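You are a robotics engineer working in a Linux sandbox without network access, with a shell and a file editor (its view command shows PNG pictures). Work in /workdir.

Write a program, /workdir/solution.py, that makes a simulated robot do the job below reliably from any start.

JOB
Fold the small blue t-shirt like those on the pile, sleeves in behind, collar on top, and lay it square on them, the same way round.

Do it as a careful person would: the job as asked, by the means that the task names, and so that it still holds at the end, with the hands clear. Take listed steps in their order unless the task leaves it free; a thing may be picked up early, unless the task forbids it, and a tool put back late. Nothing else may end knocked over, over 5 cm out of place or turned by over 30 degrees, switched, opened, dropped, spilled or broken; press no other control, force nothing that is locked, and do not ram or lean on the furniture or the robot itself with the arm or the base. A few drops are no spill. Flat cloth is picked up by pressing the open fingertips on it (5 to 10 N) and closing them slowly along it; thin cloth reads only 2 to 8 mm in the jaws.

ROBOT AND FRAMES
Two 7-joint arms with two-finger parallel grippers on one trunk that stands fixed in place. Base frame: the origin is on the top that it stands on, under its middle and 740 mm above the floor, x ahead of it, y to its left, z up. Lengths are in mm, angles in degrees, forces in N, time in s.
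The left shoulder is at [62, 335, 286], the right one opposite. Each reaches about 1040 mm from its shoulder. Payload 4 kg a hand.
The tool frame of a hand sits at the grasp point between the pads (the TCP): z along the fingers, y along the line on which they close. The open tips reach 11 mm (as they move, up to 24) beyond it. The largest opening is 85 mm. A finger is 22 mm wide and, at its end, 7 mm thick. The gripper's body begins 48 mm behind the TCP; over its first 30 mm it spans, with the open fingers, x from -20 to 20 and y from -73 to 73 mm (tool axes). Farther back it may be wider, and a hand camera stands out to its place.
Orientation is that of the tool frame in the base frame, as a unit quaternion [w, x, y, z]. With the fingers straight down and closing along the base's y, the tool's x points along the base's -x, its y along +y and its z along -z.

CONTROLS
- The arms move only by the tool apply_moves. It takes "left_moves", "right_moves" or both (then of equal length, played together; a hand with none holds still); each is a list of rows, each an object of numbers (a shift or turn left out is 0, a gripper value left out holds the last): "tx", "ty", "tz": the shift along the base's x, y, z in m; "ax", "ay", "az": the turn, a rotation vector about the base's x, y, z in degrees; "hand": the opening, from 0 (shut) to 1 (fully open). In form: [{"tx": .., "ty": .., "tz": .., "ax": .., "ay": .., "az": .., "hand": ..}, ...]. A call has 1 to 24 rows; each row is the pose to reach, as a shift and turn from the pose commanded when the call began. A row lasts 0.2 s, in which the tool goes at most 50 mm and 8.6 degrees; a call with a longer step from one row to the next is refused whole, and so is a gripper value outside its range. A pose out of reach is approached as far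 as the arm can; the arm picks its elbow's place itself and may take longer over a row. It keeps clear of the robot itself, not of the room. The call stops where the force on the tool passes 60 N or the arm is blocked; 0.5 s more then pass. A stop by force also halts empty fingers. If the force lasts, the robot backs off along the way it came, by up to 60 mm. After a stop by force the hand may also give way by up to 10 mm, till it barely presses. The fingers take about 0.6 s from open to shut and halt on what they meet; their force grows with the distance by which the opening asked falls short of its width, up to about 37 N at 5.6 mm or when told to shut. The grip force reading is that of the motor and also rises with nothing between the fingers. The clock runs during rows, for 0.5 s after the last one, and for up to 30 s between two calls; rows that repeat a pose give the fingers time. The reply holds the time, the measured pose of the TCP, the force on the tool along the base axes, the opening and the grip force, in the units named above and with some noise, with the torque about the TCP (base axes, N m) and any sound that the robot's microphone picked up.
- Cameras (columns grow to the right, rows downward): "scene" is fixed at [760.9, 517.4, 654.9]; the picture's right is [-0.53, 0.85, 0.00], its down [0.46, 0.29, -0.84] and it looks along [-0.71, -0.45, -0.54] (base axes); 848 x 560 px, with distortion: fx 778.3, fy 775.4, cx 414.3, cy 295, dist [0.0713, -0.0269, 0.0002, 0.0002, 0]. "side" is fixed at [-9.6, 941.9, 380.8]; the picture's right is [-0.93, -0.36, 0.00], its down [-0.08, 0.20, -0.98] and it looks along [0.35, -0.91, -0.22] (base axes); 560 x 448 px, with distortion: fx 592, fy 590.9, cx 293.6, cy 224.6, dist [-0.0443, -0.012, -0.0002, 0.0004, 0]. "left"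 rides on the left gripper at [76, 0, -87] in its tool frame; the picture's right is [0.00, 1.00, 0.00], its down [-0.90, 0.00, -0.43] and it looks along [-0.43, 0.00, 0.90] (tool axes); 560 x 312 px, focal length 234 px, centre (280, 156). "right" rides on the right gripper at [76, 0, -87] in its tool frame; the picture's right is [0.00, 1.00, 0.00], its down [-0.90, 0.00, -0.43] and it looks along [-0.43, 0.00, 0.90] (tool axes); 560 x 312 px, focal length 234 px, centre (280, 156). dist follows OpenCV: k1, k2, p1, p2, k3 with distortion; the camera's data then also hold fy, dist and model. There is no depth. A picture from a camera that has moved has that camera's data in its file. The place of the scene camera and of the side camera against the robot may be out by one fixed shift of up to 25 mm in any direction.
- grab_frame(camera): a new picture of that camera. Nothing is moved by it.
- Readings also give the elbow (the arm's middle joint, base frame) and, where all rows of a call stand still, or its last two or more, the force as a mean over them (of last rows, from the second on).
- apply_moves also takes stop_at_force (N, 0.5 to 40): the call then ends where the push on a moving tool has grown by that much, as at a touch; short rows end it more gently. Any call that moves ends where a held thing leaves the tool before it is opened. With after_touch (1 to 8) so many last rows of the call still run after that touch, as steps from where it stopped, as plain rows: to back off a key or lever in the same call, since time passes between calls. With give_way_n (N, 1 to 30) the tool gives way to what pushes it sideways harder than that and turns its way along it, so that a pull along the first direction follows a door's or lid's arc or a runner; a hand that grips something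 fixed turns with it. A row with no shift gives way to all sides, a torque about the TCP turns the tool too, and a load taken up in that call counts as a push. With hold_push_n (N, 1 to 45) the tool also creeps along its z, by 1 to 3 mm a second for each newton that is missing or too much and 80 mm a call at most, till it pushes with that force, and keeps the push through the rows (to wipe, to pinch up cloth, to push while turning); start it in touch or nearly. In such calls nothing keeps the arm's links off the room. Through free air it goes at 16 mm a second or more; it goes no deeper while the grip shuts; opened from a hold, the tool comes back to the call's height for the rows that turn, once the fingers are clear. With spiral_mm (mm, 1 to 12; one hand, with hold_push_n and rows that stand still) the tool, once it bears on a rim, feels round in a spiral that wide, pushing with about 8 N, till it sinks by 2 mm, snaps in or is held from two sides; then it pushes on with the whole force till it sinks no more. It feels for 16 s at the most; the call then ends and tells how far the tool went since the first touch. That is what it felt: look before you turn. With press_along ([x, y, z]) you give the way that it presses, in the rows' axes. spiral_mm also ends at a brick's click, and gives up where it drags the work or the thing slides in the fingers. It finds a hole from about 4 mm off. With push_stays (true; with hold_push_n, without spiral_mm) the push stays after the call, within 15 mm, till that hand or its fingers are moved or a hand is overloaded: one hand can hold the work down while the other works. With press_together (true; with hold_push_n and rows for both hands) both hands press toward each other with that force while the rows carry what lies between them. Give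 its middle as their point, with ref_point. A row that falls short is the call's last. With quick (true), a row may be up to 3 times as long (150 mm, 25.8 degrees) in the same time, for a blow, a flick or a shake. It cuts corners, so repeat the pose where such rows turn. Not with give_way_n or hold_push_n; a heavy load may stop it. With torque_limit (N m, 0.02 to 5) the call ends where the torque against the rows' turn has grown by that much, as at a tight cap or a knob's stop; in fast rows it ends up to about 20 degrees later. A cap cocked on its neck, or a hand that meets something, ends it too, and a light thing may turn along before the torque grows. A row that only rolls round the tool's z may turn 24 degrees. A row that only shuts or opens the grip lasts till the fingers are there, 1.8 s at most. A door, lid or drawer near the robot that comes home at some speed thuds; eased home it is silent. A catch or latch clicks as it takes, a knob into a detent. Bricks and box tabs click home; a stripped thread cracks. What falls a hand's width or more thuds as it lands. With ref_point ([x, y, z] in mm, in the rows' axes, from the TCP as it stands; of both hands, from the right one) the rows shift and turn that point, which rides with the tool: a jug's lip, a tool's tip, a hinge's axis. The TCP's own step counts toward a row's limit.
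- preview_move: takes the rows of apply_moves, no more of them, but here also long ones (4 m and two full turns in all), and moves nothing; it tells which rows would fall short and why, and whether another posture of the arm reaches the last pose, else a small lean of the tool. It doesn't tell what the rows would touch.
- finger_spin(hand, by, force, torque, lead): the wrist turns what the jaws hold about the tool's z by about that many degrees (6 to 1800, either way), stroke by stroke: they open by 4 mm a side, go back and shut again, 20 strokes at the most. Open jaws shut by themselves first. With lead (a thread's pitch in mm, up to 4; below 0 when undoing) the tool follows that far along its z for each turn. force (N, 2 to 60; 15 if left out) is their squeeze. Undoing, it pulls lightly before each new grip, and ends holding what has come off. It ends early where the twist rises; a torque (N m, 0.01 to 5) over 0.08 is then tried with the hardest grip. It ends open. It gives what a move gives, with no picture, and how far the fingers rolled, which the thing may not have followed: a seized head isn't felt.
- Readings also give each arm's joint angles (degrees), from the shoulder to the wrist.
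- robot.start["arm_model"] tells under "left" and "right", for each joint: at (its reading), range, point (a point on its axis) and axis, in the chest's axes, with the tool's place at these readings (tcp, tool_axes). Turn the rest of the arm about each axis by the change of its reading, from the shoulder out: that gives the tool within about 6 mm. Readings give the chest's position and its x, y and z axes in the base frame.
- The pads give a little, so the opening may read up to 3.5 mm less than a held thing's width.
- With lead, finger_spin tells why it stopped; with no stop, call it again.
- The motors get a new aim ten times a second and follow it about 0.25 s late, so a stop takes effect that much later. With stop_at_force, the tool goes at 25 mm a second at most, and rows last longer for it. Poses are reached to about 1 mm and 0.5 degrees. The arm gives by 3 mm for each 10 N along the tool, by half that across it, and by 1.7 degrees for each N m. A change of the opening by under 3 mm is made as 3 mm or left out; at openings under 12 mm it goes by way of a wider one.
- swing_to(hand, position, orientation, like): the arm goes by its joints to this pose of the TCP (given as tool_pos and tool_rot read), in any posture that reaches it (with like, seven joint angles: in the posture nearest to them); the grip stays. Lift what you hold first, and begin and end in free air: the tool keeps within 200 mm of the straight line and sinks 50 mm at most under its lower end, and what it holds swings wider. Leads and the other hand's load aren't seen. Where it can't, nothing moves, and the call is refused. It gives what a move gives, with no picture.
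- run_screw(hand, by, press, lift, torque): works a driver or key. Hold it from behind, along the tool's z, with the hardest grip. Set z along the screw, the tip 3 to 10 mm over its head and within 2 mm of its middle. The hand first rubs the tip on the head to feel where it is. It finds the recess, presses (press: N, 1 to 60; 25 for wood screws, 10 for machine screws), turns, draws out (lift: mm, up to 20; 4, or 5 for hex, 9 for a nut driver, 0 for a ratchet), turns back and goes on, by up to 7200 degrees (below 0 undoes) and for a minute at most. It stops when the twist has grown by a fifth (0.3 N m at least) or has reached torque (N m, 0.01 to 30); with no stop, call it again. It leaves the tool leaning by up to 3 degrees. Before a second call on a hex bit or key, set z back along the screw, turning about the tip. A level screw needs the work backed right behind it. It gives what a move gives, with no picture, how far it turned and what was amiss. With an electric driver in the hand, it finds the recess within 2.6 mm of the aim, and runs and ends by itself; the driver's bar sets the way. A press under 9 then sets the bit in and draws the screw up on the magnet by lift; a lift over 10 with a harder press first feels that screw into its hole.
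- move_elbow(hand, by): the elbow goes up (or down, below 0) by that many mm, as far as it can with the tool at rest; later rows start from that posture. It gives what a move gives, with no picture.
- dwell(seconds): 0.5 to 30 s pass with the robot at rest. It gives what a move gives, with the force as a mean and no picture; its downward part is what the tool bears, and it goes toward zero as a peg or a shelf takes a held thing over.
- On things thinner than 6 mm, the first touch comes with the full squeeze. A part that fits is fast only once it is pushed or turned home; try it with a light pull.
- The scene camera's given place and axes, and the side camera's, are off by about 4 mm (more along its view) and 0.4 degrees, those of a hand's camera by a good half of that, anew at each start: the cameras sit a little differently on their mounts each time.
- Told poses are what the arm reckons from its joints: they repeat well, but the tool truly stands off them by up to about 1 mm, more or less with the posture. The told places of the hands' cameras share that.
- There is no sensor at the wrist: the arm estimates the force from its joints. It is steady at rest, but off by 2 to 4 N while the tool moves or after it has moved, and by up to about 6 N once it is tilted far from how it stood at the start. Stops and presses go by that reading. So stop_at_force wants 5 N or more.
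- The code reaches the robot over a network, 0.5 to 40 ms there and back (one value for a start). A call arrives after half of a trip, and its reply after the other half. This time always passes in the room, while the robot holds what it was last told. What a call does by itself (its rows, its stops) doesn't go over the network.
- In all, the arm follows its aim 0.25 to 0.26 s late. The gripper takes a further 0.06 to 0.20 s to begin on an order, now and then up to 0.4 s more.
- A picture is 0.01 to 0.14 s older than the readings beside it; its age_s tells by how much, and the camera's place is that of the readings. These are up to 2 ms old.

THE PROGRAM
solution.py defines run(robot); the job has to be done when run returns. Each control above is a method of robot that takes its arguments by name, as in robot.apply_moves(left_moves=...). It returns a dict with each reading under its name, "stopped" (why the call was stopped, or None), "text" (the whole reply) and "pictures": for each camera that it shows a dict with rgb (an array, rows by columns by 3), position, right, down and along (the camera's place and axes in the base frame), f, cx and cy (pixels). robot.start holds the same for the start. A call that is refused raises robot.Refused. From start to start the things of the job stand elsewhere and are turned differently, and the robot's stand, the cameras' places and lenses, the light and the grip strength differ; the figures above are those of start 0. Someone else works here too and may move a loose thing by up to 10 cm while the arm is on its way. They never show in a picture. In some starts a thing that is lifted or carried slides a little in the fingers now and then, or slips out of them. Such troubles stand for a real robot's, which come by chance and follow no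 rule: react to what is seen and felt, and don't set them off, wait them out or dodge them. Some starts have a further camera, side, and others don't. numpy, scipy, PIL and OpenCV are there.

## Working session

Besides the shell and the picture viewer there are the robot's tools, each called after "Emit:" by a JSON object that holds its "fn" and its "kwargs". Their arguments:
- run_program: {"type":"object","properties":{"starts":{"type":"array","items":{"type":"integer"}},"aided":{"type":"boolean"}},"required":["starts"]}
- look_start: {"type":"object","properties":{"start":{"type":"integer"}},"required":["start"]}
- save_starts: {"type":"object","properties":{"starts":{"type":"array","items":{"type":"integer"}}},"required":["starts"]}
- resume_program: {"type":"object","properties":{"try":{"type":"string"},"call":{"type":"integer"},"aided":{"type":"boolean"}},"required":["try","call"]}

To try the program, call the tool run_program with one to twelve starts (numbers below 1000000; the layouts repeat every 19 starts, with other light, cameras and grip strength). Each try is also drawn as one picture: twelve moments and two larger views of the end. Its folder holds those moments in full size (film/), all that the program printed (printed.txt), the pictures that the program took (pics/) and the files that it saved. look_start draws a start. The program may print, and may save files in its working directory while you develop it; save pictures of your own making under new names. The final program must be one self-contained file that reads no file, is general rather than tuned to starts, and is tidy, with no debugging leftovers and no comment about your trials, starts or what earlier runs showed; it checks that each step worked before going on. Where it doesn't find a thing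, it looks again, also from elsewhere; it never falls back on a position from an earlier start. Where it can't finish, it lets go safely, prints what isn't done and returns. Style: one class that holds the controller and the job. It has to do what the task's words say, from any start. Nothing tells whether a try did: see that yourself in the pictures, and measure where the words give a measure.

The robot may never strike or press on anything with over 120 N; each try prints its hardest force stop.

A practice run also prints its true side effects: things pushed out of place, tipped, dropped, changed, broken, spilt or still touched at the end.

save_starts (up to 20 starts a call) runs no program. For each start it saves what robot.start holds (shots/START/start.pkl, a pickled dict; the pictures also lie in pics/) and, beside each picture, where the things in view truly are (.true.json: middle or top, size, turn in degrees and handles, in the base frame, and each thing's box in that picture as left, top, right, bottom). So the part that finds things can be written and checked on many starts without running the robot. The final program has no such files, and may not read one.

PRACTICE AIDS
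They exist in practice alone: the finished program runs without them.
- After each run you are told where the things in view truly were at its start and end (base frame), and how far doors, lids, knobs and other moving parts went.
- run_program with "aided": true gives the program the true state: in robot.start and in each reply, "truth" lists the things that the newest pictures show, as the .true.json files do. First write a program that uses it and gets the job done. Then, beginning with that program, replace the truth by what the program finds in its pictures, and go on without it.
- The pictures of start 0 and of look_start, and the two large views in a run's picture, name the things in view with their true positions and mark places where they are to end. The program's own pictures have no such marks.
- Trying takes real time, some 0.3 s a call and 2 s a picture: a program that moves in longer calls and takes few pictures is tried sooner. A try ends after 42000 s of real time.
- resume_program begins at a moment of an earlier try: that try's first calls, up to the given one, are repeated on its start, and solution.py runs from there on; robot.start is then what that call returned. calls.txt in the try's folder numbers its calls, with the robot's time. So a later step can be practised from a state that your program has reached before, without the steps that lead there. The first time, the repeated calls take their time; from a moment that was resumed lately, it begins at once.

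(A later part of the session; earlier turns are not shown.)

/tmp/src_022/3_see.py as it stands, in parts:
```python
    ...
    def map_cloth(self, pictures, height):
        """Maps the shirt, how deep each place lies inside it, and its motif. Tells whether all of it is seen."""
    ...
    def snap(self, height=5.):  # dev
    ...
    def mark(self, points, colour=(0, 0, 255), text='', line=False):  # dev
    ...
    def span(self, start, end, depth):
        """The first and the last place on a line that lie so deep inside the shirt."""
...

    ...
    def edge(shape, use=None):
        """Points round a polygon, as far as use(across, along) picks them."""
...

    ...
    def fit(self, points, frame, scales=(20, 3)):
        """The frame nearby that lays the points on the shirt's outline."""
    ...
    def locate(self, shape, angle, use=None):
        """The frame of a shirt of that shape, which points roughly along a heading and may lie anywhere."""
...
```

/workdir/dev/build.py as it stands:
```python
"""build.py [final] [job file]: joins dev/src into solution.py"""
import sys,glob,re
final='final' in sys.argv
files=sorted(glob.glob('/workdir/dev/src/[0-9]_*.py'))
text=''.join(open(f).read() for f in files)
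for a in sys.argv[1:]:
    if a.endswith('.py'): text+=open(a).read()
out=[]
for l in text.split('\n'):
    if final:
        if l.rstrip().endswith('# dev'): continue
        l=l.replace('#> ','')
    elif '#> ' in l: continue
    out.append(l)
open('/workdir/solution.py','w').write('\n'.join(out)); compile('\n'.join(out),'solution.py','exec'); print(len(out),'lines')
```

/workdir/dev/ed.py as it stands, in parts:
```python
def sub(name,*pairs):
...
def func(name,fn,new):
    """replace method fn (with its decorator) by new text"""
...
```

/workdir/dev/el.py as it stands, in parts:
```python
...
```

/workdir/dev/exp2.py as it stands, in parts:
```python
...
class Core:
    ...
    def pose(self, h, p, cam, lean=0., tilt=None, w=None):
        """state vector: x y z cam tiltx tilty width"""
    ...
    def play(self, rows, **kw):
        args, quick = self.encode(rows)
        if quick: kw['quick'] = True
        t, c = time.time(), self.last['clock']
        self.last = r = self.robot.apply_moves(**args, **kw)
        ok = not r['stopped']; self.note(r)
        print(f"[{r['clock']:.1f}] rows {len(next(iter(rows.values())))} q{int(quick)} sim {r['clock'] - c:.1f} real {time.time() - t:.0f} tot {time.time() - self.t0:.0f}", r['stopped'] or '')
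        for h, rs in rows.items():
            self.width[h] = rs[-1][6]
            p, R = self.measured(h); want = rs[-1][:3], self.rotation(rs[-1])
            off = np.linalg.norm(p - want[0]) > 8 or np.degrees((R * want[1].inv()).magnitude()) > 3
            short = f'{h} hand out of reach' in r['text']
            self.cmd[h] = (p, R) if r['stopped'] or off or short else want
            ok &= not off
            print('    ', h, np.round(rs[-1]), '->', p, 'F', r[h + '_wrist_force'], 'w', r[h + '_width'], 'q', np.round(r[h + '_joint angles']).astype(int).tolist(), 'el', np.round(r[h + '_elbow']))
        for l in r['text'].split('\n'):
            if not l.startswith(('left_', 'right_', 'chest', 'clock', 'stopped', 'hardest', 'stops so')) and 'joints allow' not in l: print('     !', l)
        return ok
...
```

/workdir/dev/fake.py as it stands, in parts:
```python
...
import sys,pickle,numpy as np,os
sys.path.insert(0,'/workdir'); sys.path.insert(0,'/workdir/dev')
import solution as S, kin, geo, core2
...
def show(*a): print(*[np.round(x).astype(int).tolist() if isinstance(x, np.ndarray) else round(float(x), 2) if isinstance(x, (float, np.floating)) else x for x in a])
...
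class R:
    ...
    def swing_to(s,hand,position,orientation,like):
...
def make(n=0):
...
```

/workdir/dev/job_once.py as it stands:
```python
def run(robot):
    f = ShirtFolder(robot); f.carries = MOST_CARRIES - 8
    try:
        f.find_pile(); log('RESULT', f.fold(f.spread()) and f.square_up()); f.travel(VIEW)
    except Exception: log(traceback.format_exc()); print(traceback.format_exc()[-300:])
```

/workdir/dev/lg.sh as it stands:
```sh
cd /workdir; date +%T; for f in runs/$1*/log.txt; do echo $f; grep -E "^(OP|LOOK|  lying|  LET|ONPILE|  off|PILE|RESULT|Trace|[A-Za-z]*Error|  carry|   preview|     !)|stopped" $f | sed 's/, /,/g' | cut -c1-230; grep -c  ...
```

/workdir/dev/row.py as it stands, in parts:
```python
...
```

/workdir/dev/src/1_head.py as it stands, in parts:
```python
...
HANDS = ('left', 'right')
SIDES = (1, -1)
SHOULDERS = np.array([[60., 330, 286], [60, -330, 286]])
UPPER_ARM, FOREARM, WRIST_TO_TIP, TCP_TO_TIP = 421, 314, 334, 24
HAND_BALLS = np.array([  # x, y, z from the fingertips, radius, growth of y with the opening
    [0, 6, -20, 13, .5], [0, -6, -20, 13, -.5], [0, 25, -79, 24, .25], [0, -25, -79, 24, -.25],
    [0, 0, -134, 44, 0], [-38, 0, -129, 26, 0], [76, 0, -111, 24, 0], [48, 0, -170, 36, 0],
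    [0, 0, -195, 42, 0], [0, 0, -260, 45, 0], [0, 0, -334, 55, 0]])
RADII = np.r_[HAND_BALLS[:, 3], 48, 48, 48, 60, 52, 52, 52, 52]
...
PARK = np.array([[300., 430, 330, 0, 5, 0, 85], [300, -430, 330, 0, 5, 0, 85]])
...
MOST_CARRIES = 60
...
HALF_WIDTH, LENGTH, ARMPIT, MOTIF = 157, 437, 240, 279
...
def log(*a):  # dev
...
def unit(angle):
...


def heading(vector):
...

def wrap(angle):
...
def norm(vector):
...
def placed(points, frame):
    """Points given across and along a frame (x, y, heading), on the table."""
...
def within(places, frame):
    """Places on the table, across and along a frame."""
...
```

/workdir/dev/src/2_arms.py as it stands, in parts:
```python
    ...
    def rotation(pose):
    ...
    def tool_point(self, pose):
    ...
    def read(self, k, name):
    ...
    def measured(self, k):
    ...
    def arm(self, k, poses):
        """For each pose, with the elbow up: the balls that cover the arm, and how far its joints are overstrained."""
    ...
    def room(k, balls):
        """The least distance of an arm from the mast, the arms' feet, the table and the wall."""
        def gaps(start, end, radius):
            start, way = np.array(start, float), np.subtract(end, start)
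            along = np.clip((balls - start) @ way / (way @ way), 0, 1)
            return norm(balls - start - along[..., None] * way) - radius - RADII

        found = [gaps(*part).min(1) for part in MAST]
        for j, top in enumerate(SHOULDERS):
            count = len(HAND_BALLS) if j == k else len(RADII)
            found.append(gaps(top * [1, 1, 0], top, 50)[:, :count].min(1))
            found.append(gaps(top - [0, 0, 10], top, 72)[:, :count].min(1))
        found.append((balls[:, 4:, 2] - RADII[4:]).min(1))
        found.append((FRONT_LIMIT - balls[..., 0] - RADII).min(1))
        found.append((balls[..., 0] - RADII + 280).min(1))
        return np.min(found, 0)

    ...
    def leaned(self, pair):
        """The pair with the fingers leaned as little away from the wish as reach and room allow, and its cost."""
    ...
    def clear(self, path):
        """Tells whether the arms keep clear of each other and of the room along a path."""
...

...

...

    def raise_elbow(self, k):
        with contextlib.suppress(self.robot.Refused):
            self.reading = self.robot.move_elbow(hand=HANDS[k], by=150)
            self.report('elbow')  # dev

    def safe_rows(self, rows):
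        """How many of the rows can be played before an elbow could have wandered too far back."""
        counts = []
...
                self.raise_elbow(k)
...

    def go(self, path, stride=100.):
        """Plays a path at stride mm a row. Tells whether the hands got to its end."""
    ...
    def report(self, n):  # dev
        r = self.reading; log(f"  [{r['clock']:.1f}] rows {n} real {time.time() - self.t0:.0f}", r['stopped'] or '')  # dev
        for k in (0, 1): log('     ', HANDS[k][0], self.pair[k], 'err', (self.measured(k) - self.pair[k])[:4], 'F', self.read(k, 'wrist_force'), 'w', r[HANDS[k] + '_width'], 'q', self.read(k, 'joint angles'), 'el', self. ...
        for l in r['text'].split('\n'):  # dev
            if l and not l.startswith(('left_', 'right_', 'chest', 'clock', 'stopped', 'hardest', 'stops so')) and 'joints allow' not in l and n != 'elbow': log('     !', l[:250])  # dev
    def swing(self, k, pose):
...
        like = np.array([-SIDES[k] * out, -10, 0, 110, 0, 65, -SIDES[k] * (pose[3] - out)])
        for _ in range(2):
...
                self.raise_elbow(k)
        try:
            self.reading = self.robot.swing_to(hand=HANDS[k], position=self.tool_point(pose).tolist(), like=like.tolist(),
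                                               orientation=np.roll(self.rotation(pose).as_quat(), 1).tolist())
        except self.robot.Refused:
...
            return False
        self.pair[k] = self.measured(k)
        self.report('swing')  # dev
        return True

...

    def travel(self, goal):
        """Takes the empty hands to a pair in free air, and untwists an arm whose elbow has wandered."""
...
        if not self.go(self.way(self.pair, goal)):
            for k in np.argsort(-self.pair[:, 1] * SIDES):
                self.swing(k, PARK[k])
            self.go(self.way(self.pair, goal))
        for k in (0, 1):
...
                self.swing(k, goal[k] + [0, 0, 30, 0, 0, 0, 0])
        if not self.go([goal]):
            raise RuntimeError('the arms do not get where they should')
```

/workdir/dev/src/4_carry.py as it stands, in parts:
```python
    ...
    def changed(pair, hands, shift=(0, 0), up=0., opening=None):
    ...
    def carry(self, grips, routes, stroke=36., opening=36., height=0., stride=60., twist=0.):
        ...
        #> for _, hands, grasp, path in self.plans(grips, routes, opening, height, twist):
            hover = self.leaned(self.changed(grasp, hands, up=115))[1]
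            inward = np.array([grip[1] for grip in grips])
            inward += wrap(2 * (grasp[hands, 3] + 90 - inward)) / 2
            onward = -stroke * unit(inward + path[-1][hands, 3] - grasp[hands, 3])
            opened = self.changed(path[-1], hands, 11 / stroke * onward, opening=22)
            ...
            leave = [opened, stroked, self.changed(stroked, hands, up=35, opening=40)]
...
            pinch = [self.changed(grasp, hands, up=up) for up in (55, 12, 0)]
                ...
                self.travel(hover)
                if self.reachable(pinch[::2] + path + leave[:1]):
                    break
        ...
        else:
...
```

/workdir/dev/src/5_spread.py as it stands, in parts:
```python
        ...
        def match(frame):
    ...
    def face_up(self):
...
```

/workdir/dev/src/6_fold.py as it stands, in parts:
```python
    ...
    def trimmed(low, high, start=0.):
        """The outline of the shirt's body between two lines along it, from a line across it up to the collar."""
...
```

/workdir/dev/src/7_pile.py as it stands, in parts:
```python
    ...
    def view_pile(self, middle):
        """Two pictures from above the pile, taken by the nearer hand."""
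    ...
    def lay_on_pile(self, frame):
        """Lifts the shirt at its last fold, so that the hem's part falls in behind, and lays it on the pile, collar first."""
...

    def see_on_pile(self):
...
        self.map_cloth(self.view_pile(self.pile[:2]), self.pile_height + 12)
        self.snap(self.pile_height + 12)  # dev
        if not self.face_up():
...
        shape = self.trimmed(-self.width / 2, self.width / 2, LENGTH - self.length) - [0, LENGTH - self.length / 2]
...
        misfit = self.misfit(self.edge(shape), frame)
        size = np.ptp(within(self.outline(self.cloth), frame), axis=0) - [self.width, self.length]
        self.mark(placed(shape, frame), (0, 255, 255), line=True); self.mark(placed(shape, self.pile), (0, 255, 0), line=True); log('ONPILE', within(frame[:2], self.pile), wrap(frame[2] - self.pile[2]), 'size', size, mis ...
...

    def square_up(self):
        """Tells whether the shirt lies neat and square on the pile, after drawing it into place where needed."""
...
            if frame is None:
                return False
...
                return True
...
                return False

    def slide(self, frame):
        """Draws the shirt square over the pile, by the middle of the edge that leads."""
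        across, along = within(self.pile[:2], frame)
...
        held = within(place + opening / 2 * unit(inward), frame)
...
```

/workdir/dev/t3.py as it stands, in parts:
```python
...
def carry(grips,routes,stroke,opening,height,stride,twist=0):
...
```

View /workdir/runs/023_start14/film.png

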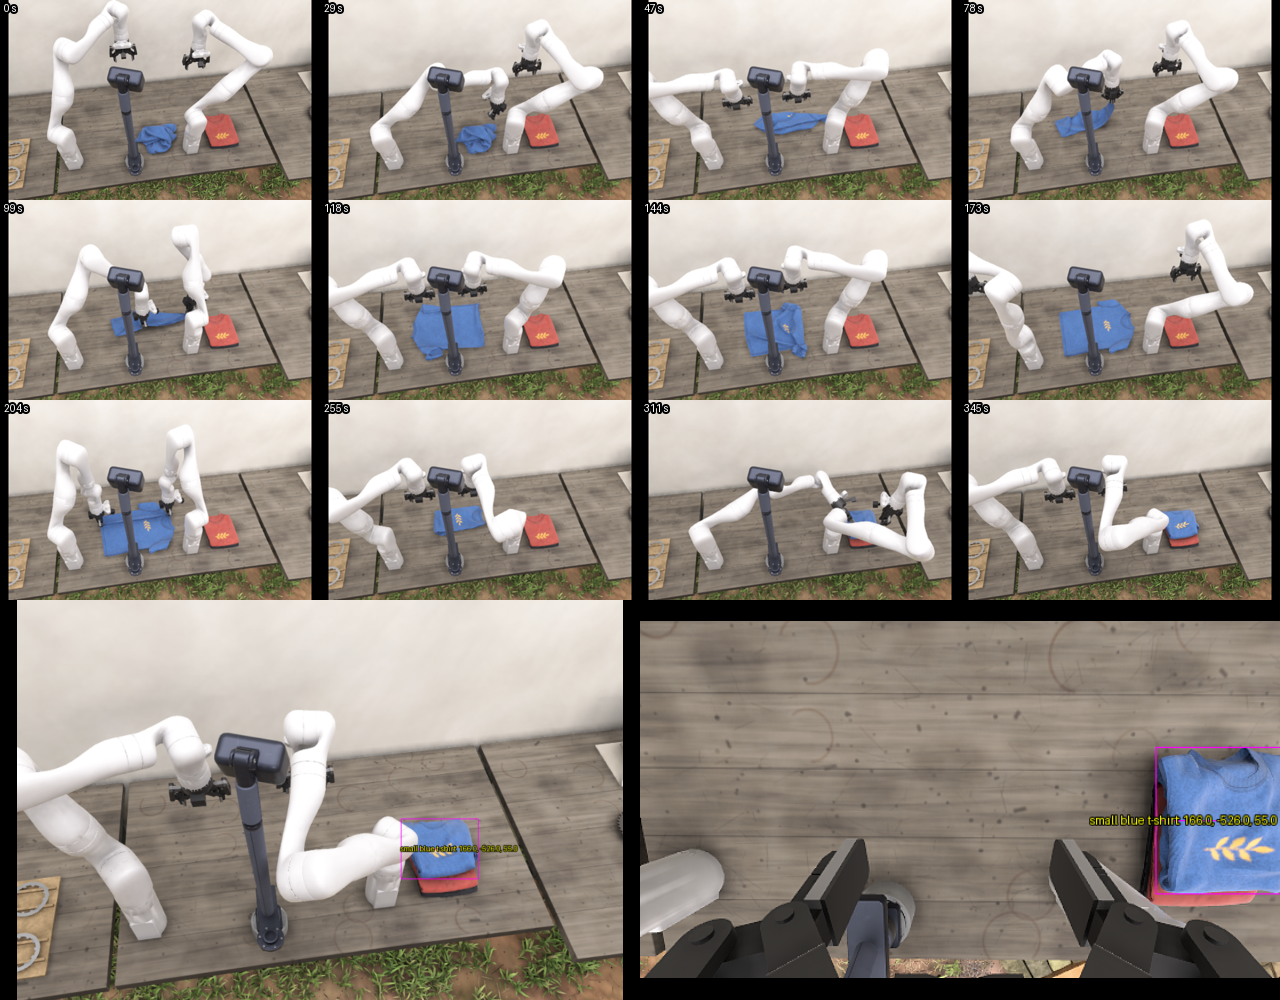

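```bash
cd /workdir/dev; cat t3.py; cat > /tmp/e2.py <<'E'
import sys; sys.path.insert(0,'/workdir/dev')
from ed import *
func('2','raise_elbow','''
    def bearing(self, k, poses):
        """The heading of the wrist from the shoulder."""
        return heading(poses[..., :3] - self.rotation(poses).apply([0, 0, WRIST_TO_TIP]) - SHOULDERS[k])

    def astray(self, k):
        """How far an elbow has wandered from its highest place."""
        return norm(self.read(k, 'elbow') - self.arm(k, self.pair[[k]])[0][0, len(HAND_BALLS) + 3])

    def raise_elbow(self, k):
        with contextlib.suppress(self.robot.Refused):
            self.reading = self.robot.move_elbow(hand=HANDS[k], by=150)
            self.report('elbow')  # dev
''')
func('2','safe_rows','''
    def safe_rows(self, rows):
        """How many of the rows can be played before an elbow could have wandered too far back."""
        counts = []
        for k, poses in enumerate(np.swapaxes([self.pair] + rows, 0, 1)):
            drift = np.cumsum(3 * abs(wrap(np.diff(self.bearing(k, poses)))) + norm(np.diff(poses[:, 3:6], axis=0)) / 2)
            if drift[-1] > max(self.read(k, 'elbow')[0] - ELBOW_LIMIT, 30) and self.astray(k) > 90 and poses[0, 2] > 30:
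                self.raise_elbow(k)
            counts.append(np.sum(drift < max(self.read(k, 'elbow')[0] - ELBOW_LIMIT, 60)))
        return max(1, min(counts))
''')
func('2','swing','''
    def swing(self, k, pose):
        """Takes an arm to a pose by its joints, into the posture with the elbow up. Tells whether there was a way."""
        out = self.bearing(k, pose)
        like = np.array([-SIDES[k] * out, -10, 0, 110, 0, 65, -SIDES[k] * (pose[3] - out)])
        for _ in range(2):
            if self.astray(k) > 130 and self.read(k, 'elbow')[0] < ELBOW_LIMIT + 100 or self.astray(k) > 220:
                self.raise_elbow(k)
        try:
            self.reading = self.robot.swing_to(hand=HANDS[k], position=self.tool_point(pose).tolist(), like=like.tolist(),
                                               orientation=np.roll(self.rotation(pose).as_quat(), 1).tolist())
        except self.robot.Refused:
            log('   swing refused', k, pose, traceback.format_exc()[-50:].strip())  # dev
            return False
        self.pair[k] = self.measured(k)
        self.report('swing')  # dev
        return True

    def better_swung(self, k, pose):
        """Tells whether the way to a pose turns an arm far round its shoulder, with room for the arc."""
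        ends = np.array([self.pair[k], pose])
        arc, spans = np.linspace(*ends, 12), ends[:, :2] - SHOULDERS[k, :2]
        arc[:, :2] = SHOULDERS[k, :2] + np.linspace(*norm(spans), 12)[:, None] * unit(np.linspace(*heading(spans), 12))
        twist = self.read(k, 'joint angles')[2] + SIDES[k] * np.diff(self.bearing(k, ends))[0] / 2
        return abs(twist) > 30 and (self.arm(k, arc)[0][..., 0] + RADII).max() < FRONT_LIMIT - 40
''')
func('2','travel','''
    def travel(self, goal):
        """Takes the empty hands to a pair in free air, and untwists an arm whose elbow has wandered."""
        near = self.way(self.pair, goal)[-2:][0] if norm(goal[0, :3] - goal[1, :3]) < 240 else goal
        for k in (0, 1, 0):
            if norm(self.pair[k, :3] - near[k, :3]) > 50 and self.better_swung(k, near[k]):
                self.swing(k, near[k])
        if not self.go(self.way(self.pair, goal)):
            for k in np.argsort(-self.pair[:, 1] * SIDES):
                self.swing(k, PARK[k])
            self.go(self.way(self.pair, goal))
        for k in (0, 1):
            if abs(self.read(k, 'joint angles')[2]) > 45 or self.astray(k) > 170:
                self.swing(k, goal[k] + [0, 0, 30, 0, 0, 0, 0])
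        if not self.go([goal]):
            raise RuntimeError('the arms do not get where they should')
''')
sub('1','ELBOW_LIMIT = -185  # the elbows stay ahead of this x, clear of what stands behind the robot','ELBOW_LIMIT, FRONT_LIMIT = -185, 510  # the least x of an elbow, and the greatest of any part of an arm')
sub('2','(510 - balls','(FRONT_LIMIT - balls',"'joints allow' not in l:","'joints allow' not in l and n != 'elbow':")
sub('4','''            leave.append(self.leaned(self.changed(stroked, hands, up=125, opening=40))[1])''',
'''            ahead = np.clip(170 - stroked[hands, 0].min(), 0, 100) * (abs(stroked[hands, 1]).min() > 250)
            leave.append(self.leaned(self.changed(stroked, hands, (ahead, 0), up=125, opening=40))[1])''',
'pinch[::2] + path + leave[1:]','pinch[::2] + path + leave[:1]')
func('7','see_on_pile','''
    def see_on_pile(self):
        """Maps the shirt on the pile. Returns the frame of its middle and whether it has the pile's shape and size."""
        self.map_cloth(self.view_pile(self.pile[:2]), self.pile_height + 12)
        self.snap(self.pile_height + 12)  # dev
        if not self.face_up():
            return None, False
        shape = self.trimmed(-self.width / 2, self.width / 2, LENGTH - self.length) - [0, LENGTH - self.length / 2]
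        frame = self.fit(self.edge(shape), self.locate(shape, self.pile[2]), [15])
        misfit = self.misfit(self.edge(shape), frame)
        size = np.ptp(within(self.outline(self.cloth), frame), axis=0) - [self.width, self.length]
        self.mark(placed(shape, frame), (0, 255, 255), line=True); self.mark(placed(shape, self.pile), (0, 255, 0), line=True); log('ONPILE', within(frame[:2], self.pile), wrap(frame[2] - self.pile[2]), 'size', size, misfit[::2])  # dev
        return frame if size.max() < 40 else None, abs(size).max() < 22 and -25 < misfit.min() and misfit.max() < 15
''')
func('7','square_up','''
    def square_up(self):
        """Tells whether the shirt lies neat and square on the pile, after drawing it into place where needed."""
        for slides_left in range(4, -1, -1):
            frame, neat = self.see_on_pile()
            if frame is None:
                return False
            outline = within(self.outline(self.cloth), self.pile)
            beyond = np.r_[outline.max(0), -outline.min(0)] - np.tile([self.width / 2, self.length / 2], 2)
            off, turn = norm(frame[:2] - self.pile[:2]), abs(wrap(frame[2] - self.pile[2]))
            log('  off', off, 'beyond', beyond, neat)  # dev
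            if neat and -20 < beyond.min() and beyond.max() < 15 and turn < 8:
                return True
            if not slides_left or off < 7 and turn < 5 or self.slide(frame) is None:
                return False
''')
func('7','slide','''
    def slide(self, frame):
        """Draws the shirt square over the pile, by the middle of the edge that leads."""
        across, along = within(self.pile[:2], frame)
        way = np.array([0, -1] if -along > abs(across) / 2 else [0, 1] if along > abs(across) else [np.sign(across), 0])
        inward, opening = heading(frame[:2] - placed(way, frame)), 32
        place = self.span(placed(200 * way, frame), frame[:2], 8)[0]
        held = within(place + opening / 2 * unit(inward), frame)
        height = self.pile_height + (2 if way[1] > 0 else 6) - 2 * min(self.misses, 2)
        route = [[[*spot, height + 10]] for spot in np.linspace(placed(held, frame), placed(held, self.pile), 3)]
        return self.carry([(place, inward, (-8, 8))], [(0, route)], 20, opening, height, 25, wrap(self.pile[2] - frame[2]))
''')
E
python3 /tmp/e2.py; python3 build.py job_once.py; cat > t12.py <<'E'
from fake import *
import time
r,f=make(0); f.report=lambda n:0; gaps=[]
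S.log=lambda *a: gaps.append(np.round(a[1:]).tolist()) if a[0]=='   gaps' else 0
f.width,f.length,f.pile_height=191,231,42; f.find_pile=lambda:0; f.mark=lambda *a,**k:0
def travel(g): f.pair=g.copy()
f.travel=travel; f.holding=lambda:[0,1]; f.reachable=lambda p:True; ends=[]
f.go=lambda p,s=0:(p and (ends.append(p[-1]) or travel(p[-1]))) or True
f.span=lambda a,b,d:np.array([a,b])
for pile in ([164,520,180],[136,-520,0],[36,-520,0]):
  for frame in ([270,228,-87],[270,-228,87]):
    f.pile=np.array(pile,float); f.pair=S.PARK.copy(); gaps.clear(); ends.clear()
    print(pile,frame,f.lay_on_pile(np.array(frame,float)),gaps[-3:]); show(*ends[-2:])
E
python3 t12.py
```

```text
from fake import *
import cv2,time
r,f=make(0); f.report=lambda n:0; f.mark=lambda *a,**k:0; f.find_pile=lambda:0; S.log=lambda *a:0
f.width,f.length,f.pile_height=189,229,42
def fake_cloth(shape,frame):
    m=np.zeros(S.MAP_SHAPE,np.uint8); cv2.fillPoly(m,[((S.placed(shape,frame)-S.MAP_ORIGIN)/2).round().astype(np.int32)[:,::-1]],1); f.cloth=m>0; f.depth=2*S.ndimage.distance_transform_edt(f.cloth)
def carry(grips,routes,stroke,opening,height,stride,twist=0):
    t=time.time(); p=f.plans(grips,routes,opening,height,twist); out=[]
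    for q in p[:4]:
        f.pair=q[2]; out.append((round(q[0]),round(S.within(q[3][-1][:,:2].mean(0),f.pile)[1]),bool(f.clear(q[3]))))
    if p and len(sys.argv)>1:
        for x in [p[0][2]]+p[0][3]: show(x)
    return out,round(time.time()-t)
f.carry=carry
for pile in ([164,520,180],[214,520,180],[136,-520,0],[36,-520,0]):
    for fr in ([260,-180,85],[260,180,-85]):
        f.pile=np.array(pile,float); fr=np.array(fr,float); fake_cloth(f.trimmed(-85,85,128),fr)
        if len(sys.argv)>1 and sys.argv[1]!=f'{pile[0]}{fr[2]:+.0f}': continue
        print(pile,fr,f.lay_on_pile(fr))
1027 lines
[164, 520, 180] [270, 228, -87] True [[12.0, 25.0, 8.0]]
[[268, 596, 57, -90, 0, -8, 0], [268, 444, 61, 90, -7, 25, 0]] [[300, 596, 182, -90, 0, -8, 40], [300, 445, 186, 90, -7, 30, 40]]
[164, 520, 180] [270, -228, 87] True [[18.0, 31.0, 9.0]]
[[268, 596, 56, 90, 0, 1, 0], [268, 444, 59, 90, -1, 19, 0]] [[300, 596, 181, 90, 0, 1, 40], [300, 445, 184, 90, -1, 29, 40]]
[136, -520, 0] [270, 228, -87] True [[18.0, -2.0, 16.0], [17.0, -13.0, 53.0], [18.0, 5.0, 16.0]]
[[64, -444, 64, -90, -45, -23, 0], [63, -596, 58, 61, 0, 8, 0]] [[132, -444, 189, -90, -65, -38, 40], [136, -580, 183, 61, 0, 8, 40]]
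[136, -520, 0] [270, -228, 87] True [[18.0, -2.0, 28.0], [18.0, -8.0, 37.0], [18.0, 5.0, 28.0]]
[[64, -444, 64, -90, -45, -23, 0], [63, -596, 56, -90, 0, 0, 0]] [[132, -445, 189, -90, -65, -38, 40], [132, -596, 181, -90, 0, 0, 40]]
[36, -520, 0] [270, 228, -87] True [[18.0, -21.0, 16.0], [17.0, -4.0, 53.0], [17.0, 9.0, 16.0]]
[[88, -444, 62, -90, -30, -19, 0], [88, -596, 58, 66, 0, 12, 0]] [[156, -444, 187, -90, -45, -29, 40], [158, -582, 183, 66, 0, 12, 40]]
[36, -520, 0] [270, -228, 87] True [[18.0, -0.0, 37.0], [18.0, -20.0, 28.0], [18.0, 10.0, 28.0]]
[[88, -444, 62, -90, -30, -18, 0], [88, -596, 56, -90, 0, 0, 0]] [[156, -445, 187, -90, -50, -33, 40], [156, -596, 181, -90, 0, 0, 40]]
```

```bash
cd /workdir/dev; python3 -c "
from ed import *
sub('7','(0, 8, 16, 30, 50, 80, 110, 140, 170)','(0, 8, 18, 30, 50, 80, 120, 140, 170)')"; python3 build.py job_once.py
```

```text
1027 lines
```

Emit:
{"fn": "resume_program", "kwargs": {"try": "012_start14", "call": 89, "aided": true}}

```text
start 14: the program ran to its end; ended at 351 s after 100 calls; force stops 0; side effects: none; picture: runs/024_start14/film.png
truly, at the start (base frame, mm): small blue t-shirt middle [144.0, -153.0, 26.0], its own corners (two of the hem, then the upper outer ends) [[159.0, -165.0, 1.0], [142.0, -100.0, 1.0], [130.0, -60.0, 5.0], [188.0, -242.0, 1.0]], the middle of its top edge [174.0, -42.0, 1.0], 24% lying open; folded old t-shirt middle [136.0, -520.0, 31.0], turned -89.0 degrees; folded old t-shirt middle [135.0, -528.0, 10.0], turned -91.0 degrees
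truly, at the end (base frame, mm): small blue t-shirt middle [139.0, -520.0, 56.0], its own corners (two of the hem, then the upper outer ends) [[73.0, -495.0, 65.0], [238.0, -597.0, 34.0], [259.0, -547.0, 40.0], [191.0, -471.0, 56.0]], the middle of its top edge [260.0, -500.0, 34.0], 31% lying open
```

```bash
cd /workdir/dev; bash lg.sh 024; python3 el.py 024; grep refused ../runs/024*/log.txt; python3 row.py 024 10
```

```text
00:04:32
runs/024_start14/log.txt
PILE [134,-521] 1.87 36.53 189.72 229.91
LOOK 1 area 140852 motif 1464 clock 200.2
  lying [217,178,-86] wrong 0.17 0.28 motif [-2,0] [-1,2,1,1,1,1,0,0,1,1,1,2,2,0,1,-1,2,0,3,3,1,1,3,1,1,2,1,1,1,0,0,1]
  carry [[291.0,175.0],[313.0,-235.0]] plans [(0.2,[0,1]),(0.2,[0,1]),(0.2,[0,1]),(0.2,[0,1])] took 0.23
OP fold 0 True
LOOK 2 area 103312 motif 1480 clock 217.9
  lying [308,187,-89] wrong 0.34 0.51 motif [-10,-1] [4,3,1,0,-1,-3,-2,-5,-1,-1,-4,-5,-7,-8,-1,0,-1,4,0,-4,4,2,-2,-2,-2,-2,-3,-2,-1,-1,0,1,-1,0]
  carry [[234.0,175.0],[253.0,-233.0]] plans [(2.2,[0,1]),(2.2,[0,1])] took 0.16
OP fold 1 True
LOOK 3 area 70808 motif 1460 clock 240.6
  lying [284,191,-89] wrong 0.28 0.55 motif [5,0] [1,1,0,-3,-2,4,11,8,6,5,4,1,-1,-2,-2,-2,0,1,4,-1,-2,0,-3,1,0,0,-1,0,1,0,0,1,2,1,1,2]
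  carry [[357.0,62.0],[213.0,58.0]] plans [(0.1,[1,0]),(0.1,[0,1]),(2.7,[1,0]),(2.8,[0,1]),(2.8,[0,1]),(3.0,[1,0])] took 0.52
OP fold 2 True
LOOK 4 area 52264 motif 1476 clock 257.2
  lying [271,227,-85] wrong 0.51 0.92 motif [4,2] [-3,3,7,8,13,5,17,6,2,1,-2,-2,-1,0,6,2,2,1,-1,0,-1,-2,-1,1,4,9,10,5]
PILE [133,-521] 1.19 30.66 193.13 233.05
  carry [[363.0,25.0],[219.0,12.0]] plans [(17.8,[0,1]),(20.4,[0,1]),(24.6,[0,1]),(25.5,[0,1]),(32.3,[0,1]),(33.7,[0,1])] took 9.53
     ! left hand out of reach,approached as far as the arm can: row 2 (row 2: the arm would meet the robot's body; short by 21.0 mm and 15.0 degrees)
  LET GO []
OP fold 3 False
     ! left hand out of reach,approached as far as the arm can: row 1 (row 1: the arm would meet the robot's body; short by 18.0 mm and 7.0 degrees)
LOOK 5 area 57716 motif 1708 clock 348.4
  lying [142,-315,-80] wrong 3.81 4.05 motif [97,-30] 
RESULT False
9
14 69 elbow x pct [-141. -127.  -92.   18.] z min 357 J3 [11. 33. 51.] swings 9 []
   swing refused 1 [225, -130, 310, 0, 16, 0, 85] "])
```

View /workdir/pics/m.png

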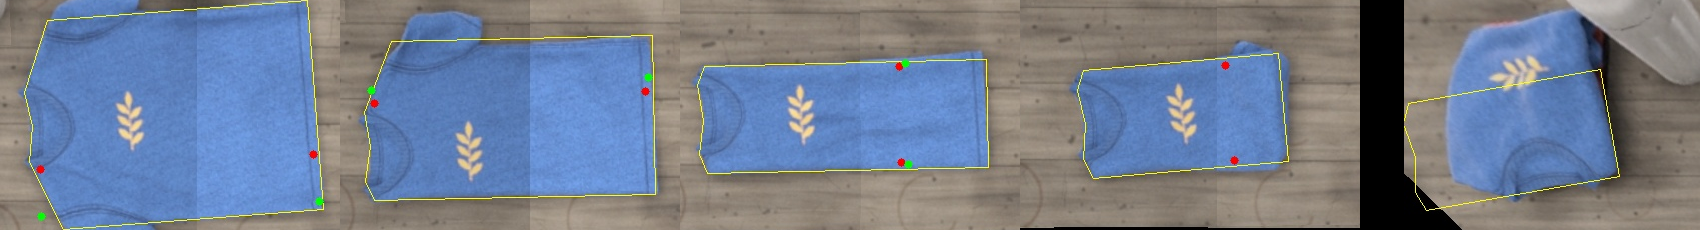

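```bash
cd /workdir/runs/024_start14; sed -n '/^LOOK 4/,$p' log.txt | sed -n '/  carry/,$p' | sed 's/, /,/g' | cut -c1-150 | head -75; grep "truth" log.txt | tail -1
```

```text
  carry [[363.0,25.0],[219.0,12.0]] plans [(17.8,[0,1]),(20.4,[0,1]),(24.6,[0,1]),(25.5,[0,1]),(32.3,[0,1]),(33.7,[0,1])] took 9.53
   gaps 18.13 -16.55 13.76
   gaps 17.1 -10.19 5.25
   gaps 18.13 -14.75 13.76
   gaps 17.1 -4.1 5.25
   gaps 18.13 -9.63 13.76
   gaps 17.1 3.19 5.25
  [294.6] rows swing real 947 
      l [300,430,330,0,5,0,85] err [1,0,0,0] F [0,0,-2] w 84.8 q [18,-14,33,108,6,79,13] el [-35,368,694]
      r [210,-88,154,-3,29,-1,85] err [0,0,0,0] F [2,-1,-1] w 84.8 q [114,9,24,136,38,44,-123] el [37,-264,701]
  [296.8] rows 4 real 952 
      l [323,268,245,-67,-2,-1,67] err [0,0,0,0] F [0,0,0] w 66.8 q [36,-2,25,116,-1,68,55] el [56,340,707]
      r [216,-48,140,-3,30,-1,67] err [0,1,0,0] F [1,-1,0] w 66.8 q [114,17,27,131,36,40,-120] el [15,-214,688]
  [298.7] rows 6 real 956 
      l [358,24,117,-167,-12,-3,40] err [0,0,-1,0] F [-1,0,0] w 40.0 q [31,33,-12,97,-3,58,128] el [260,218,639]
      r [224,12,119,-3,32,-1,40] err [-1,1,-1,0] F [1,-1,-1] w 40.0 q [111,26,26,122,34,39,-118] el [-2,-151,661]
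   hover wrong 2
   hover wrong 2
  [301.3] rows 5 real 1021 
      l [362,4,3,-167,-12,-3,0] err [0,0,3,0] F [0,0,7] w 6.4 q [34,46,-10,98,-3,44,129] el [313,170,582]
      r [223,-8,6,-3,27,-1,0] err [-1,4,5,0] F [2,1,14] w 4.0 q [109,41,29,130,35,15,-124] el [-24,-63,600]
  [302.0] rows 1 real 1043 
      l [367,5,16,-175,-10,-2,0] err [-1,1,-1,0] F [-3,0,-1] w 6.4 q [33,44,-11,99,0,44,133] el [306,174,590]
      r [218,-8,19,5,27,-1,0] err [1,1,0,0] F [5,-1,0] w 3.6 q [109,40,27,130,38,17,-119] el [-22,-73,609]
  [304.8] rows 11 real 1115 
      l [352,-122,292,-146,-10,-7,0] err [0,1,0,0] F [-2,-1,-1] w 6.4 q [54,33,9,61,-17,89,101] el [199,148,639]
      r [228,-205,294,34,20,8,0] err [0,0,0,0] F [5,0,-1] w 3.2 q [114,-38,20,129,33,82,-67] el [170,-563,618]
  [307.1] rows elbow real 1170 
      l [352,-122,292,-146,-10,-7,0] err [0,1,0,0] F [-2,-1,0] w 6.4 q [54,33,9,62,-17,89,101] el [200,149,639]
      r [228,-205,294,34,20,8,0] err [0,1,0,0] F [3,0,-1] w 3.2 q [65,-31,4,129,17,66,-32] el [-26,-528,647]
  [308.0] rows 1 real 1189 
      l [339,-131,292,-132,-12,-9,0] err [0,1,0,0] F [-1,0,0] w 6.0 q [60,33,20,63,-25,89,90] el [179,134,639]
      r [241,-239,294,48,18,9,0] err [0,1,0,0] F [1,0,-3] w 3.2 q [80,-37,17,129,24,72,-20] el [20,-580,622]
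  [309.6] rows elbow real 1223 
      l [339,-131,292,-132,-12,-9,0] err [0,1,0,0] F [-1,1,0] w 6.0 q [60,33,20,63,-25,89,90] el [179,134,639]
      r [241,-239,294,48,18,9,0] err [0,1,0,0] F [1,1,0] w 3.2 q [54,-33,10,129,13,66,0] el [-72,-520,638]
  [310.4] rows 1 real 1242 
      l [325,-140,293,-118,-13,-10,0] err [-1,0,0,0] F [-1,0,-2] w 6.0 q [67,33,31,65,-32,90,80] el [157,120,637]
      r [255,-273,293,62,16,9,0] err [0,1,0,0] F [1,3,0] w 3.2 q [70,-39,24,128,21,71,10] el [-26,-577,616]
  [313.0] rows elbow real 1391 
      l [325,-140,293,-118,-13,-10,0] err [-1,0,0,0] F [-1,0,-2] w 6.0 q [67,33,31,65,-32,90,80] el [157,120,637]
      r [255,-273,293,62,16,9,0] err [-1,1,0,0] F [1,2,-1] w 3.2 q [12,-30,5,127,-5,66,56] el [-141,-379,652]
  [313.8] rows 1 real 1414 
      l [307,-158,293,-103,-13,-11,0] err [0,0,1,0] F [0,0,-1] w 6.0 q [74,35,42,66,-40,92,67] el [134,97,628]
      r [273,-299,293,77,15,10,0] err [-1,0,0,0] F [1,0,-2] w 3.2 q [26,-28,19,126,1,65,69] el [-116,-423,657]
  [314.9] rows elbow real 1445 
      l [307,-158,293,-103,-13,-11,0] err [-1,0,1,0] F [-1,0,0] w 6.0 q [74,35,42,66,-40,92,67] el [134,97,628]
      r [273,-299,293,77,15,10,0] err [-1,0,0,0] F [1,-1,-1] w 3.2 q [16,-27,14,126,-4,65,76] el [-121,-386,662]
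  [315.7] rows 1 real 1465 
      l [288,-175,293,-89,-13,-12,0] err [0,0,0,0] F [-1,-1,-2] w 6.0 q [80,37,51,65,-45,94,53] el [111,76,618]
      r [292,-325,293,91,14,11,0] err [0,0,0,0] F [0,1,0] w 3.2 q [30,-26,28,124,2,65,88] el [-96,-428,664]
  [317.7] rows elbow real 1503 
      l [288,-175,293,-89,-13,-12,0] err [0,1,0,0] F [-1,0,-1] w 6.0 q [80,37,51,65,-45,94,54] el [112,76,618]
      r [292,-325,293,91,14,11,0] err [-1,1,0,0] F [1,0,0] w 3.2 q [-8,-21,8,123,-12,67,110] el [-88,-314,679]
  [319.0] rows 3 real 1528 
      l [278,-309,293,-89,-8,-16,0] err [-2,0,-1,0] F [-2,0,-1] w 6.0 q [80,48,49,43,-52,93,39] el [124,19,563]
      r [282,-459,293,91,9,12,0] err [-1,0,-1,0] F [1,0,-2] w 3.2 q [-11,-7,34,113,-11,76,139] el [9,-327,704]
  [322.8] rows 16 real 1745 
      l [60,-447,61,-89,-50,-23,0] err [1,0,1,0] F [-1,-2,2] w 5.6 q [75,80,24,31,-80,82,40] el [175,-68,357]
      r [63,-597,54,61,0,9,0] err [-1,2,0,0] F [4,1,1] w 3.6 q [-78,25,16,130,-11,35,163] el [92,-508,666]
  [323.7] rows 6 real 1830 
      l [128,-448,186,-89,-65,-38,40] err [-77,2,-123,0] F [-2,1,3] w 21.6 q [75,79,23,33,-80,82,42] el [170,-69,361]
      r [135,-581,179,61,0,9,40] err [-100,0,-125,0] F [1,-2,-1] w 22.4 q [-86,24,11,132,-7,33,164] el [66,-503,670]
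     ! left hand out of reach,approached as far as the arm can: row 2 (row 2: the arm would meet the robot's body; short by 21.0 mm and 15.0 degrees)
  LET GO []
  [325.1] rows 1 real 1925 
      l [51,-446,71,-89,-51,-23,40] err [-1,-1,-2,0] F [-1,0,0] w 21.6 q [75,79,23,33,-80,82,41] el [170,-69,364]
      r [35,-581,62,61,0,8,40] err [0,0,0,0] F [0,-1,-2] w 22.4 q [-86,23,12,131,-6,35,163] el [67,-494,673]
  [325.9] rows 1 real 1975 
      l [51,-446,130,-89,-51,-23,40] err [1,-1,-3,0] F [-2,0,-1] w 21.6 q [75,74,23,33,-78,84,37] el [168,-61,398]
      r [35,-581,130,61,0,8,40] err [0,0,0,0] F [0,-2,-1] w 22.4 q [-88,12,8,126,-1,50,158] el [57,-422,696]
OP fold 3 False
   swing refused 1 [225,-130,310,0,16,0,85] "])
Refused: it found no way there; nothing moved
  [327.3] rows 6 real 1998 
   truth ["{'name': 'small blue t-shirt', 'centre': [139.0, -520.0, 56.0], 'corners': [[253.0, -632.0, 42.0], [240.0, -412.0, 38.0], [28.0, -436.0, 55.0], [54.0, -597.0, 56.0]], 'top_z': 84.0, 'own_corners': [[73.0, -495.0, 65.0], [238.0, -597.0, 34.0], [259.0, -547.0, 40.0], [191.0, -471.0, 56.0]], 'lies_open': 0.31, 'neck': [260.0, -500."]
```

View /workdir/runs/024_start14/film.png

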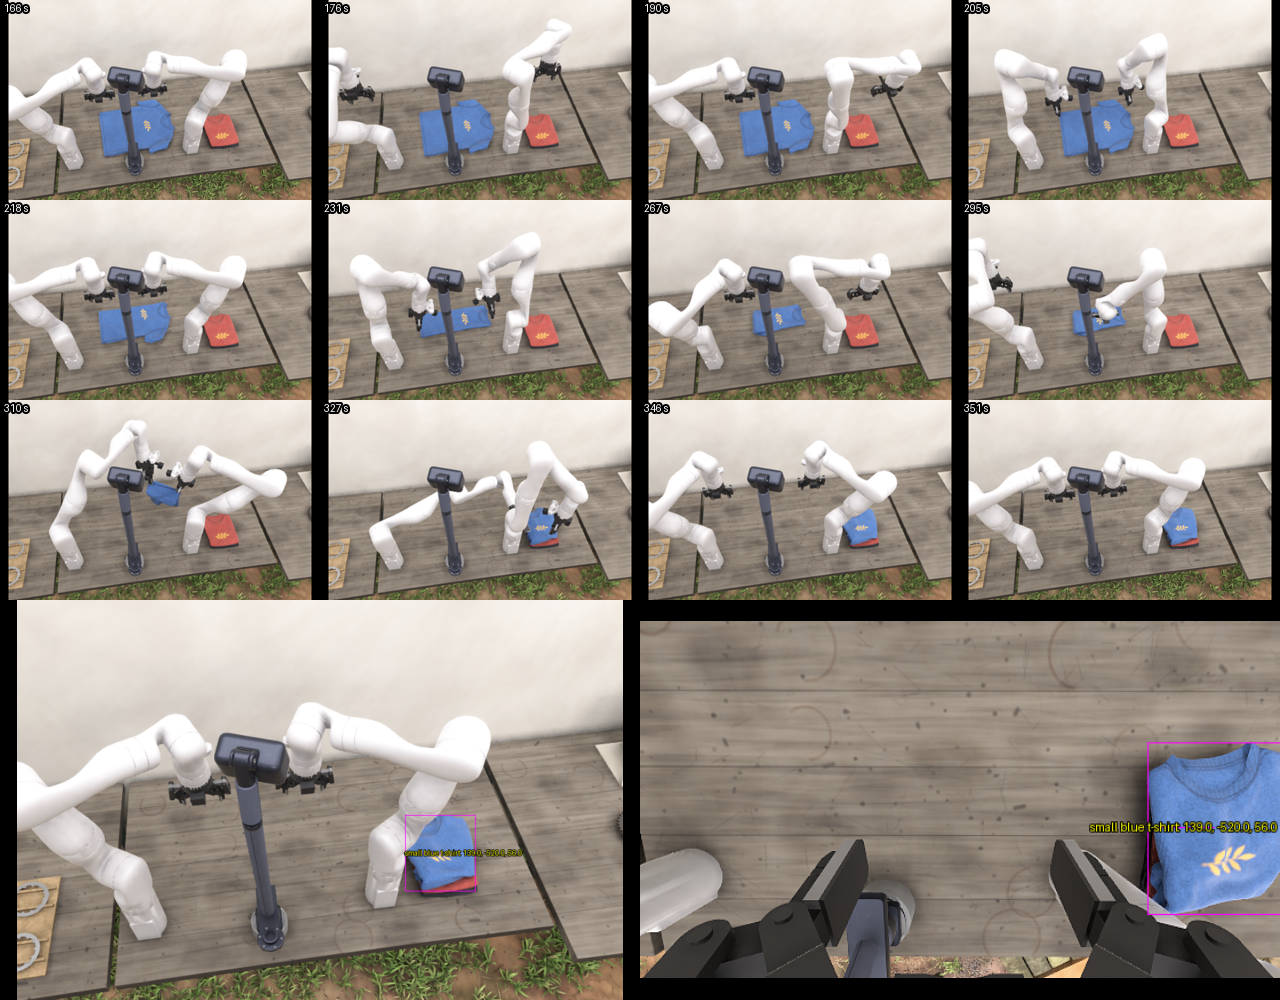

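```bash
cd /workdir/dev; cat > pw.py <<'E'
"""pw.py runs: pinch widths, leans, forces per fold op"""
import glob,sys,re
for d in sorted(sum([glob.glob(f'/workdir/runs/{r}_*') for r in sys.argv[1:]],[])):
    rows=[]
    for l in open(d+'/log.txt'):
        m=re.match(r'      ([lr]) (\[.*?\]) err (\[.*?\]) F (\[.*?\]) w (\S+)',l)
        if m and eval(m[2])[6]==0: p=eval(m[2]); rows.append((m[1],p,eval(m[4])[2],float(m[5])))
        if l.startswith('OP') or l.startswith('ONPILE'):
            if ('fold' in l or 'ONP' in l) and len(rows)>=2: print(d[-11:].strip('/s'),l[:40].strip(),'|',' ; '.join(f"{h} x{r[0][1][0]} cam{r[0][1][3]} lean{r[0][1][4:6]} F{r[0][2]} w {r[0][3]} {r[min(1,len(r)-1)][3]} {r[-1][3]}" for h in 'lr' for r in [[x for x in rows if x[0]==h]] if r))
            rows=[]
E
python3 pw.py 020 021 023 024 | sort -k4,4 -s
```

```text
021_start1 OP fold 0 True | l x329 cam-96 lean[0, 0] F5 w 2.9 2.9 2.9 ; r x289 cam84 lean[0, 0] F11 w 2.3 2.3 2.3
021_start2 OP fold 0 True | l x281 cam-84 lean[0, 0] F10 w 2.9 2.9 2.9 ; r x322 cam-84 lean[0, 0] F7 w 3.1 3.1 3.1
021_start3 OP fold 0 True | l x285 cam-87 lean[0, 3] F10 w 3.3 3.3 3.3 ; r x304 cam-87 lean[0, 0] F9 w 1.9 1.9 1.9
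021_start4 OP fold 0 True | l x291 cam-84 lean[0, 3] F8 w 2.9 2.9 2.9 ; r x333 cam-84 lean[0, 0] F7 w 3.5 3.5 3.5
021_start7 OP fold 0 True | l x283 cam-84 lean[0, 0] F7 w 4.4 4.4 4.8 ; r x324 cam-84 lean[0, 0] F6 w 2.7 2.7 2.7
021_start9 OP fold 0 True | l x282 cam-82 lean[0, 3] F6 w 4.0 2.9 2.9 ; r x334 cam-82 lean[0, 0] F9 w 2.4 2.4 2.4
023_start14 OP fold 0 True | l x276 cam-86 lean[0, 0] F8 w 4.4 4.0 4.4 ; r x298 cam-86 lean[0, -3] F8 w 3.2 3.2 3.2
024_start14 OP fold 0 True | l x276 cam-86 lean[0, 0] F9 w 3.6 3.6 3.6 ; r x298 cam-86 lean[0, -3] F6 w 2.8 2.8 2.8
021_start1 OP fold 1 True | l x251 cam-95 lean[2, 18] F7 w 3.2 2.9 2.9 ; r x215 cam85 lean[-1, -9] F9 w 3.2 3.2 3.2
021_start2 OP fold 1 True | l x208 cam-83 lean[-1, 9] F8 w 3.9 3.9 3.9 ; r x257 cam93 lean[1, -15] F9 w 3.6 3.6 3.6
021_start7 OP fold 1 True | l x210 cam-85 lean[-1, 9] F9 w 2.7 2.7 2.7 ; r x247 cam87 lean[-1, -15] F5 w 2.4 2.4 2.4
021_start9 OP fold 1 True | l x197 cam-76 lean[-3, 12] F4 w 3.6 3.6 3.6 ; r x270 cam96 lean[1, -9] F8 w 3.1 2.9 2.9
023_start14 OP fold 1 True | l x247 cam-88 lean[0, 6] F6 w 2.8 2.8 2.8 ; r x272 cam92 lean[0, -12] F9 w 5.2 2.8 2.8
024_start14 OP fold 1 True | l x250 cam-89 lean[0, 6] F9 w 4.4 4.0 4.0 ; r x269 cam91 lean[0, -12] F11 w 2.8 2.8 2.8
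021_start1 OP fold 2 True | l x190 cam-181 lean[0, 0] F9 w 4.0 3.6 3.6 ; r x346 cam-5 lean[0, 0] F9 w 3.6 3.6 3.6
021_start2 OP fold 2 True | l x342 cam7 lean[0, 0] F9 w 3.6 3.1 3.1 ; r x178 cam179 lean[-3, 0] F7 w 3.9 3.1 3.1
021_start7 OP fold 2 True | l x176 cam-180 lean[-3, 0] F10 w 2.7 2.4 2.4 ; r x339 cam4 lean[0, 0] F10 w 4.1 4.1 4.1
021_start9 OP fold 2 True | l x211 cam-168 lean[0, 0] F10 w 4.3 4.3 4.3 ; r x359 cam12 lean[0, 0] F9 w 6.0 5.5 5.5
023_start14 OP fold 2 True | l x357 cam2 lean[0, 0] F7 w 2.0 2.0 2.0 ; r x216 cam182 lean[3, 0] F8 w 5.2 5.2 5.2
024_start14 OP fold 2 True | l x214 cam-179 lean[0, 0] F11 w 8.0 4.4 4.4 ; r x356 cam1 lean[-3, 0] F8 w 5.6 5.6 5.6
021_start1 OP fold 3 True | l x343 cam5 lean[-9, -1] F6 w 7.2 7.2 6.0 ; r x195 cam5 lean[6, 1] F14 w 8.1 7.2 4.8
021_start7 OP fold 3 True | l x193 cam15 lean[6, 2] F10 w 6.8 6.5 6.5 ; r x345 cam11 lean[-6, -1] F9 w 7.1 6.8 5.3
021_start9 OP fold 3 True | l x354 cam12 lean[-3, -1] F11 w 7.9 7.2 6.8 ; r x181 cam12 lean[0, 0] F14 w 7.2 6.5 4.3
023_start14 OP fold 3 True | l x358 cam-169 lean[-12, -2] F14 w 7.6 6.4 4.0 ; r x218 cam-5 lean[24, -2] F13 w 6.4 6.0 4.8
024_start14 OP fold 3 False | l x362 cam-167 lean[-12, -3] F7 w 6.4 6.4 5.6 ; r x223 cam-3 lean[27, -1] F14 w 4.0 3.6 3.6
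```

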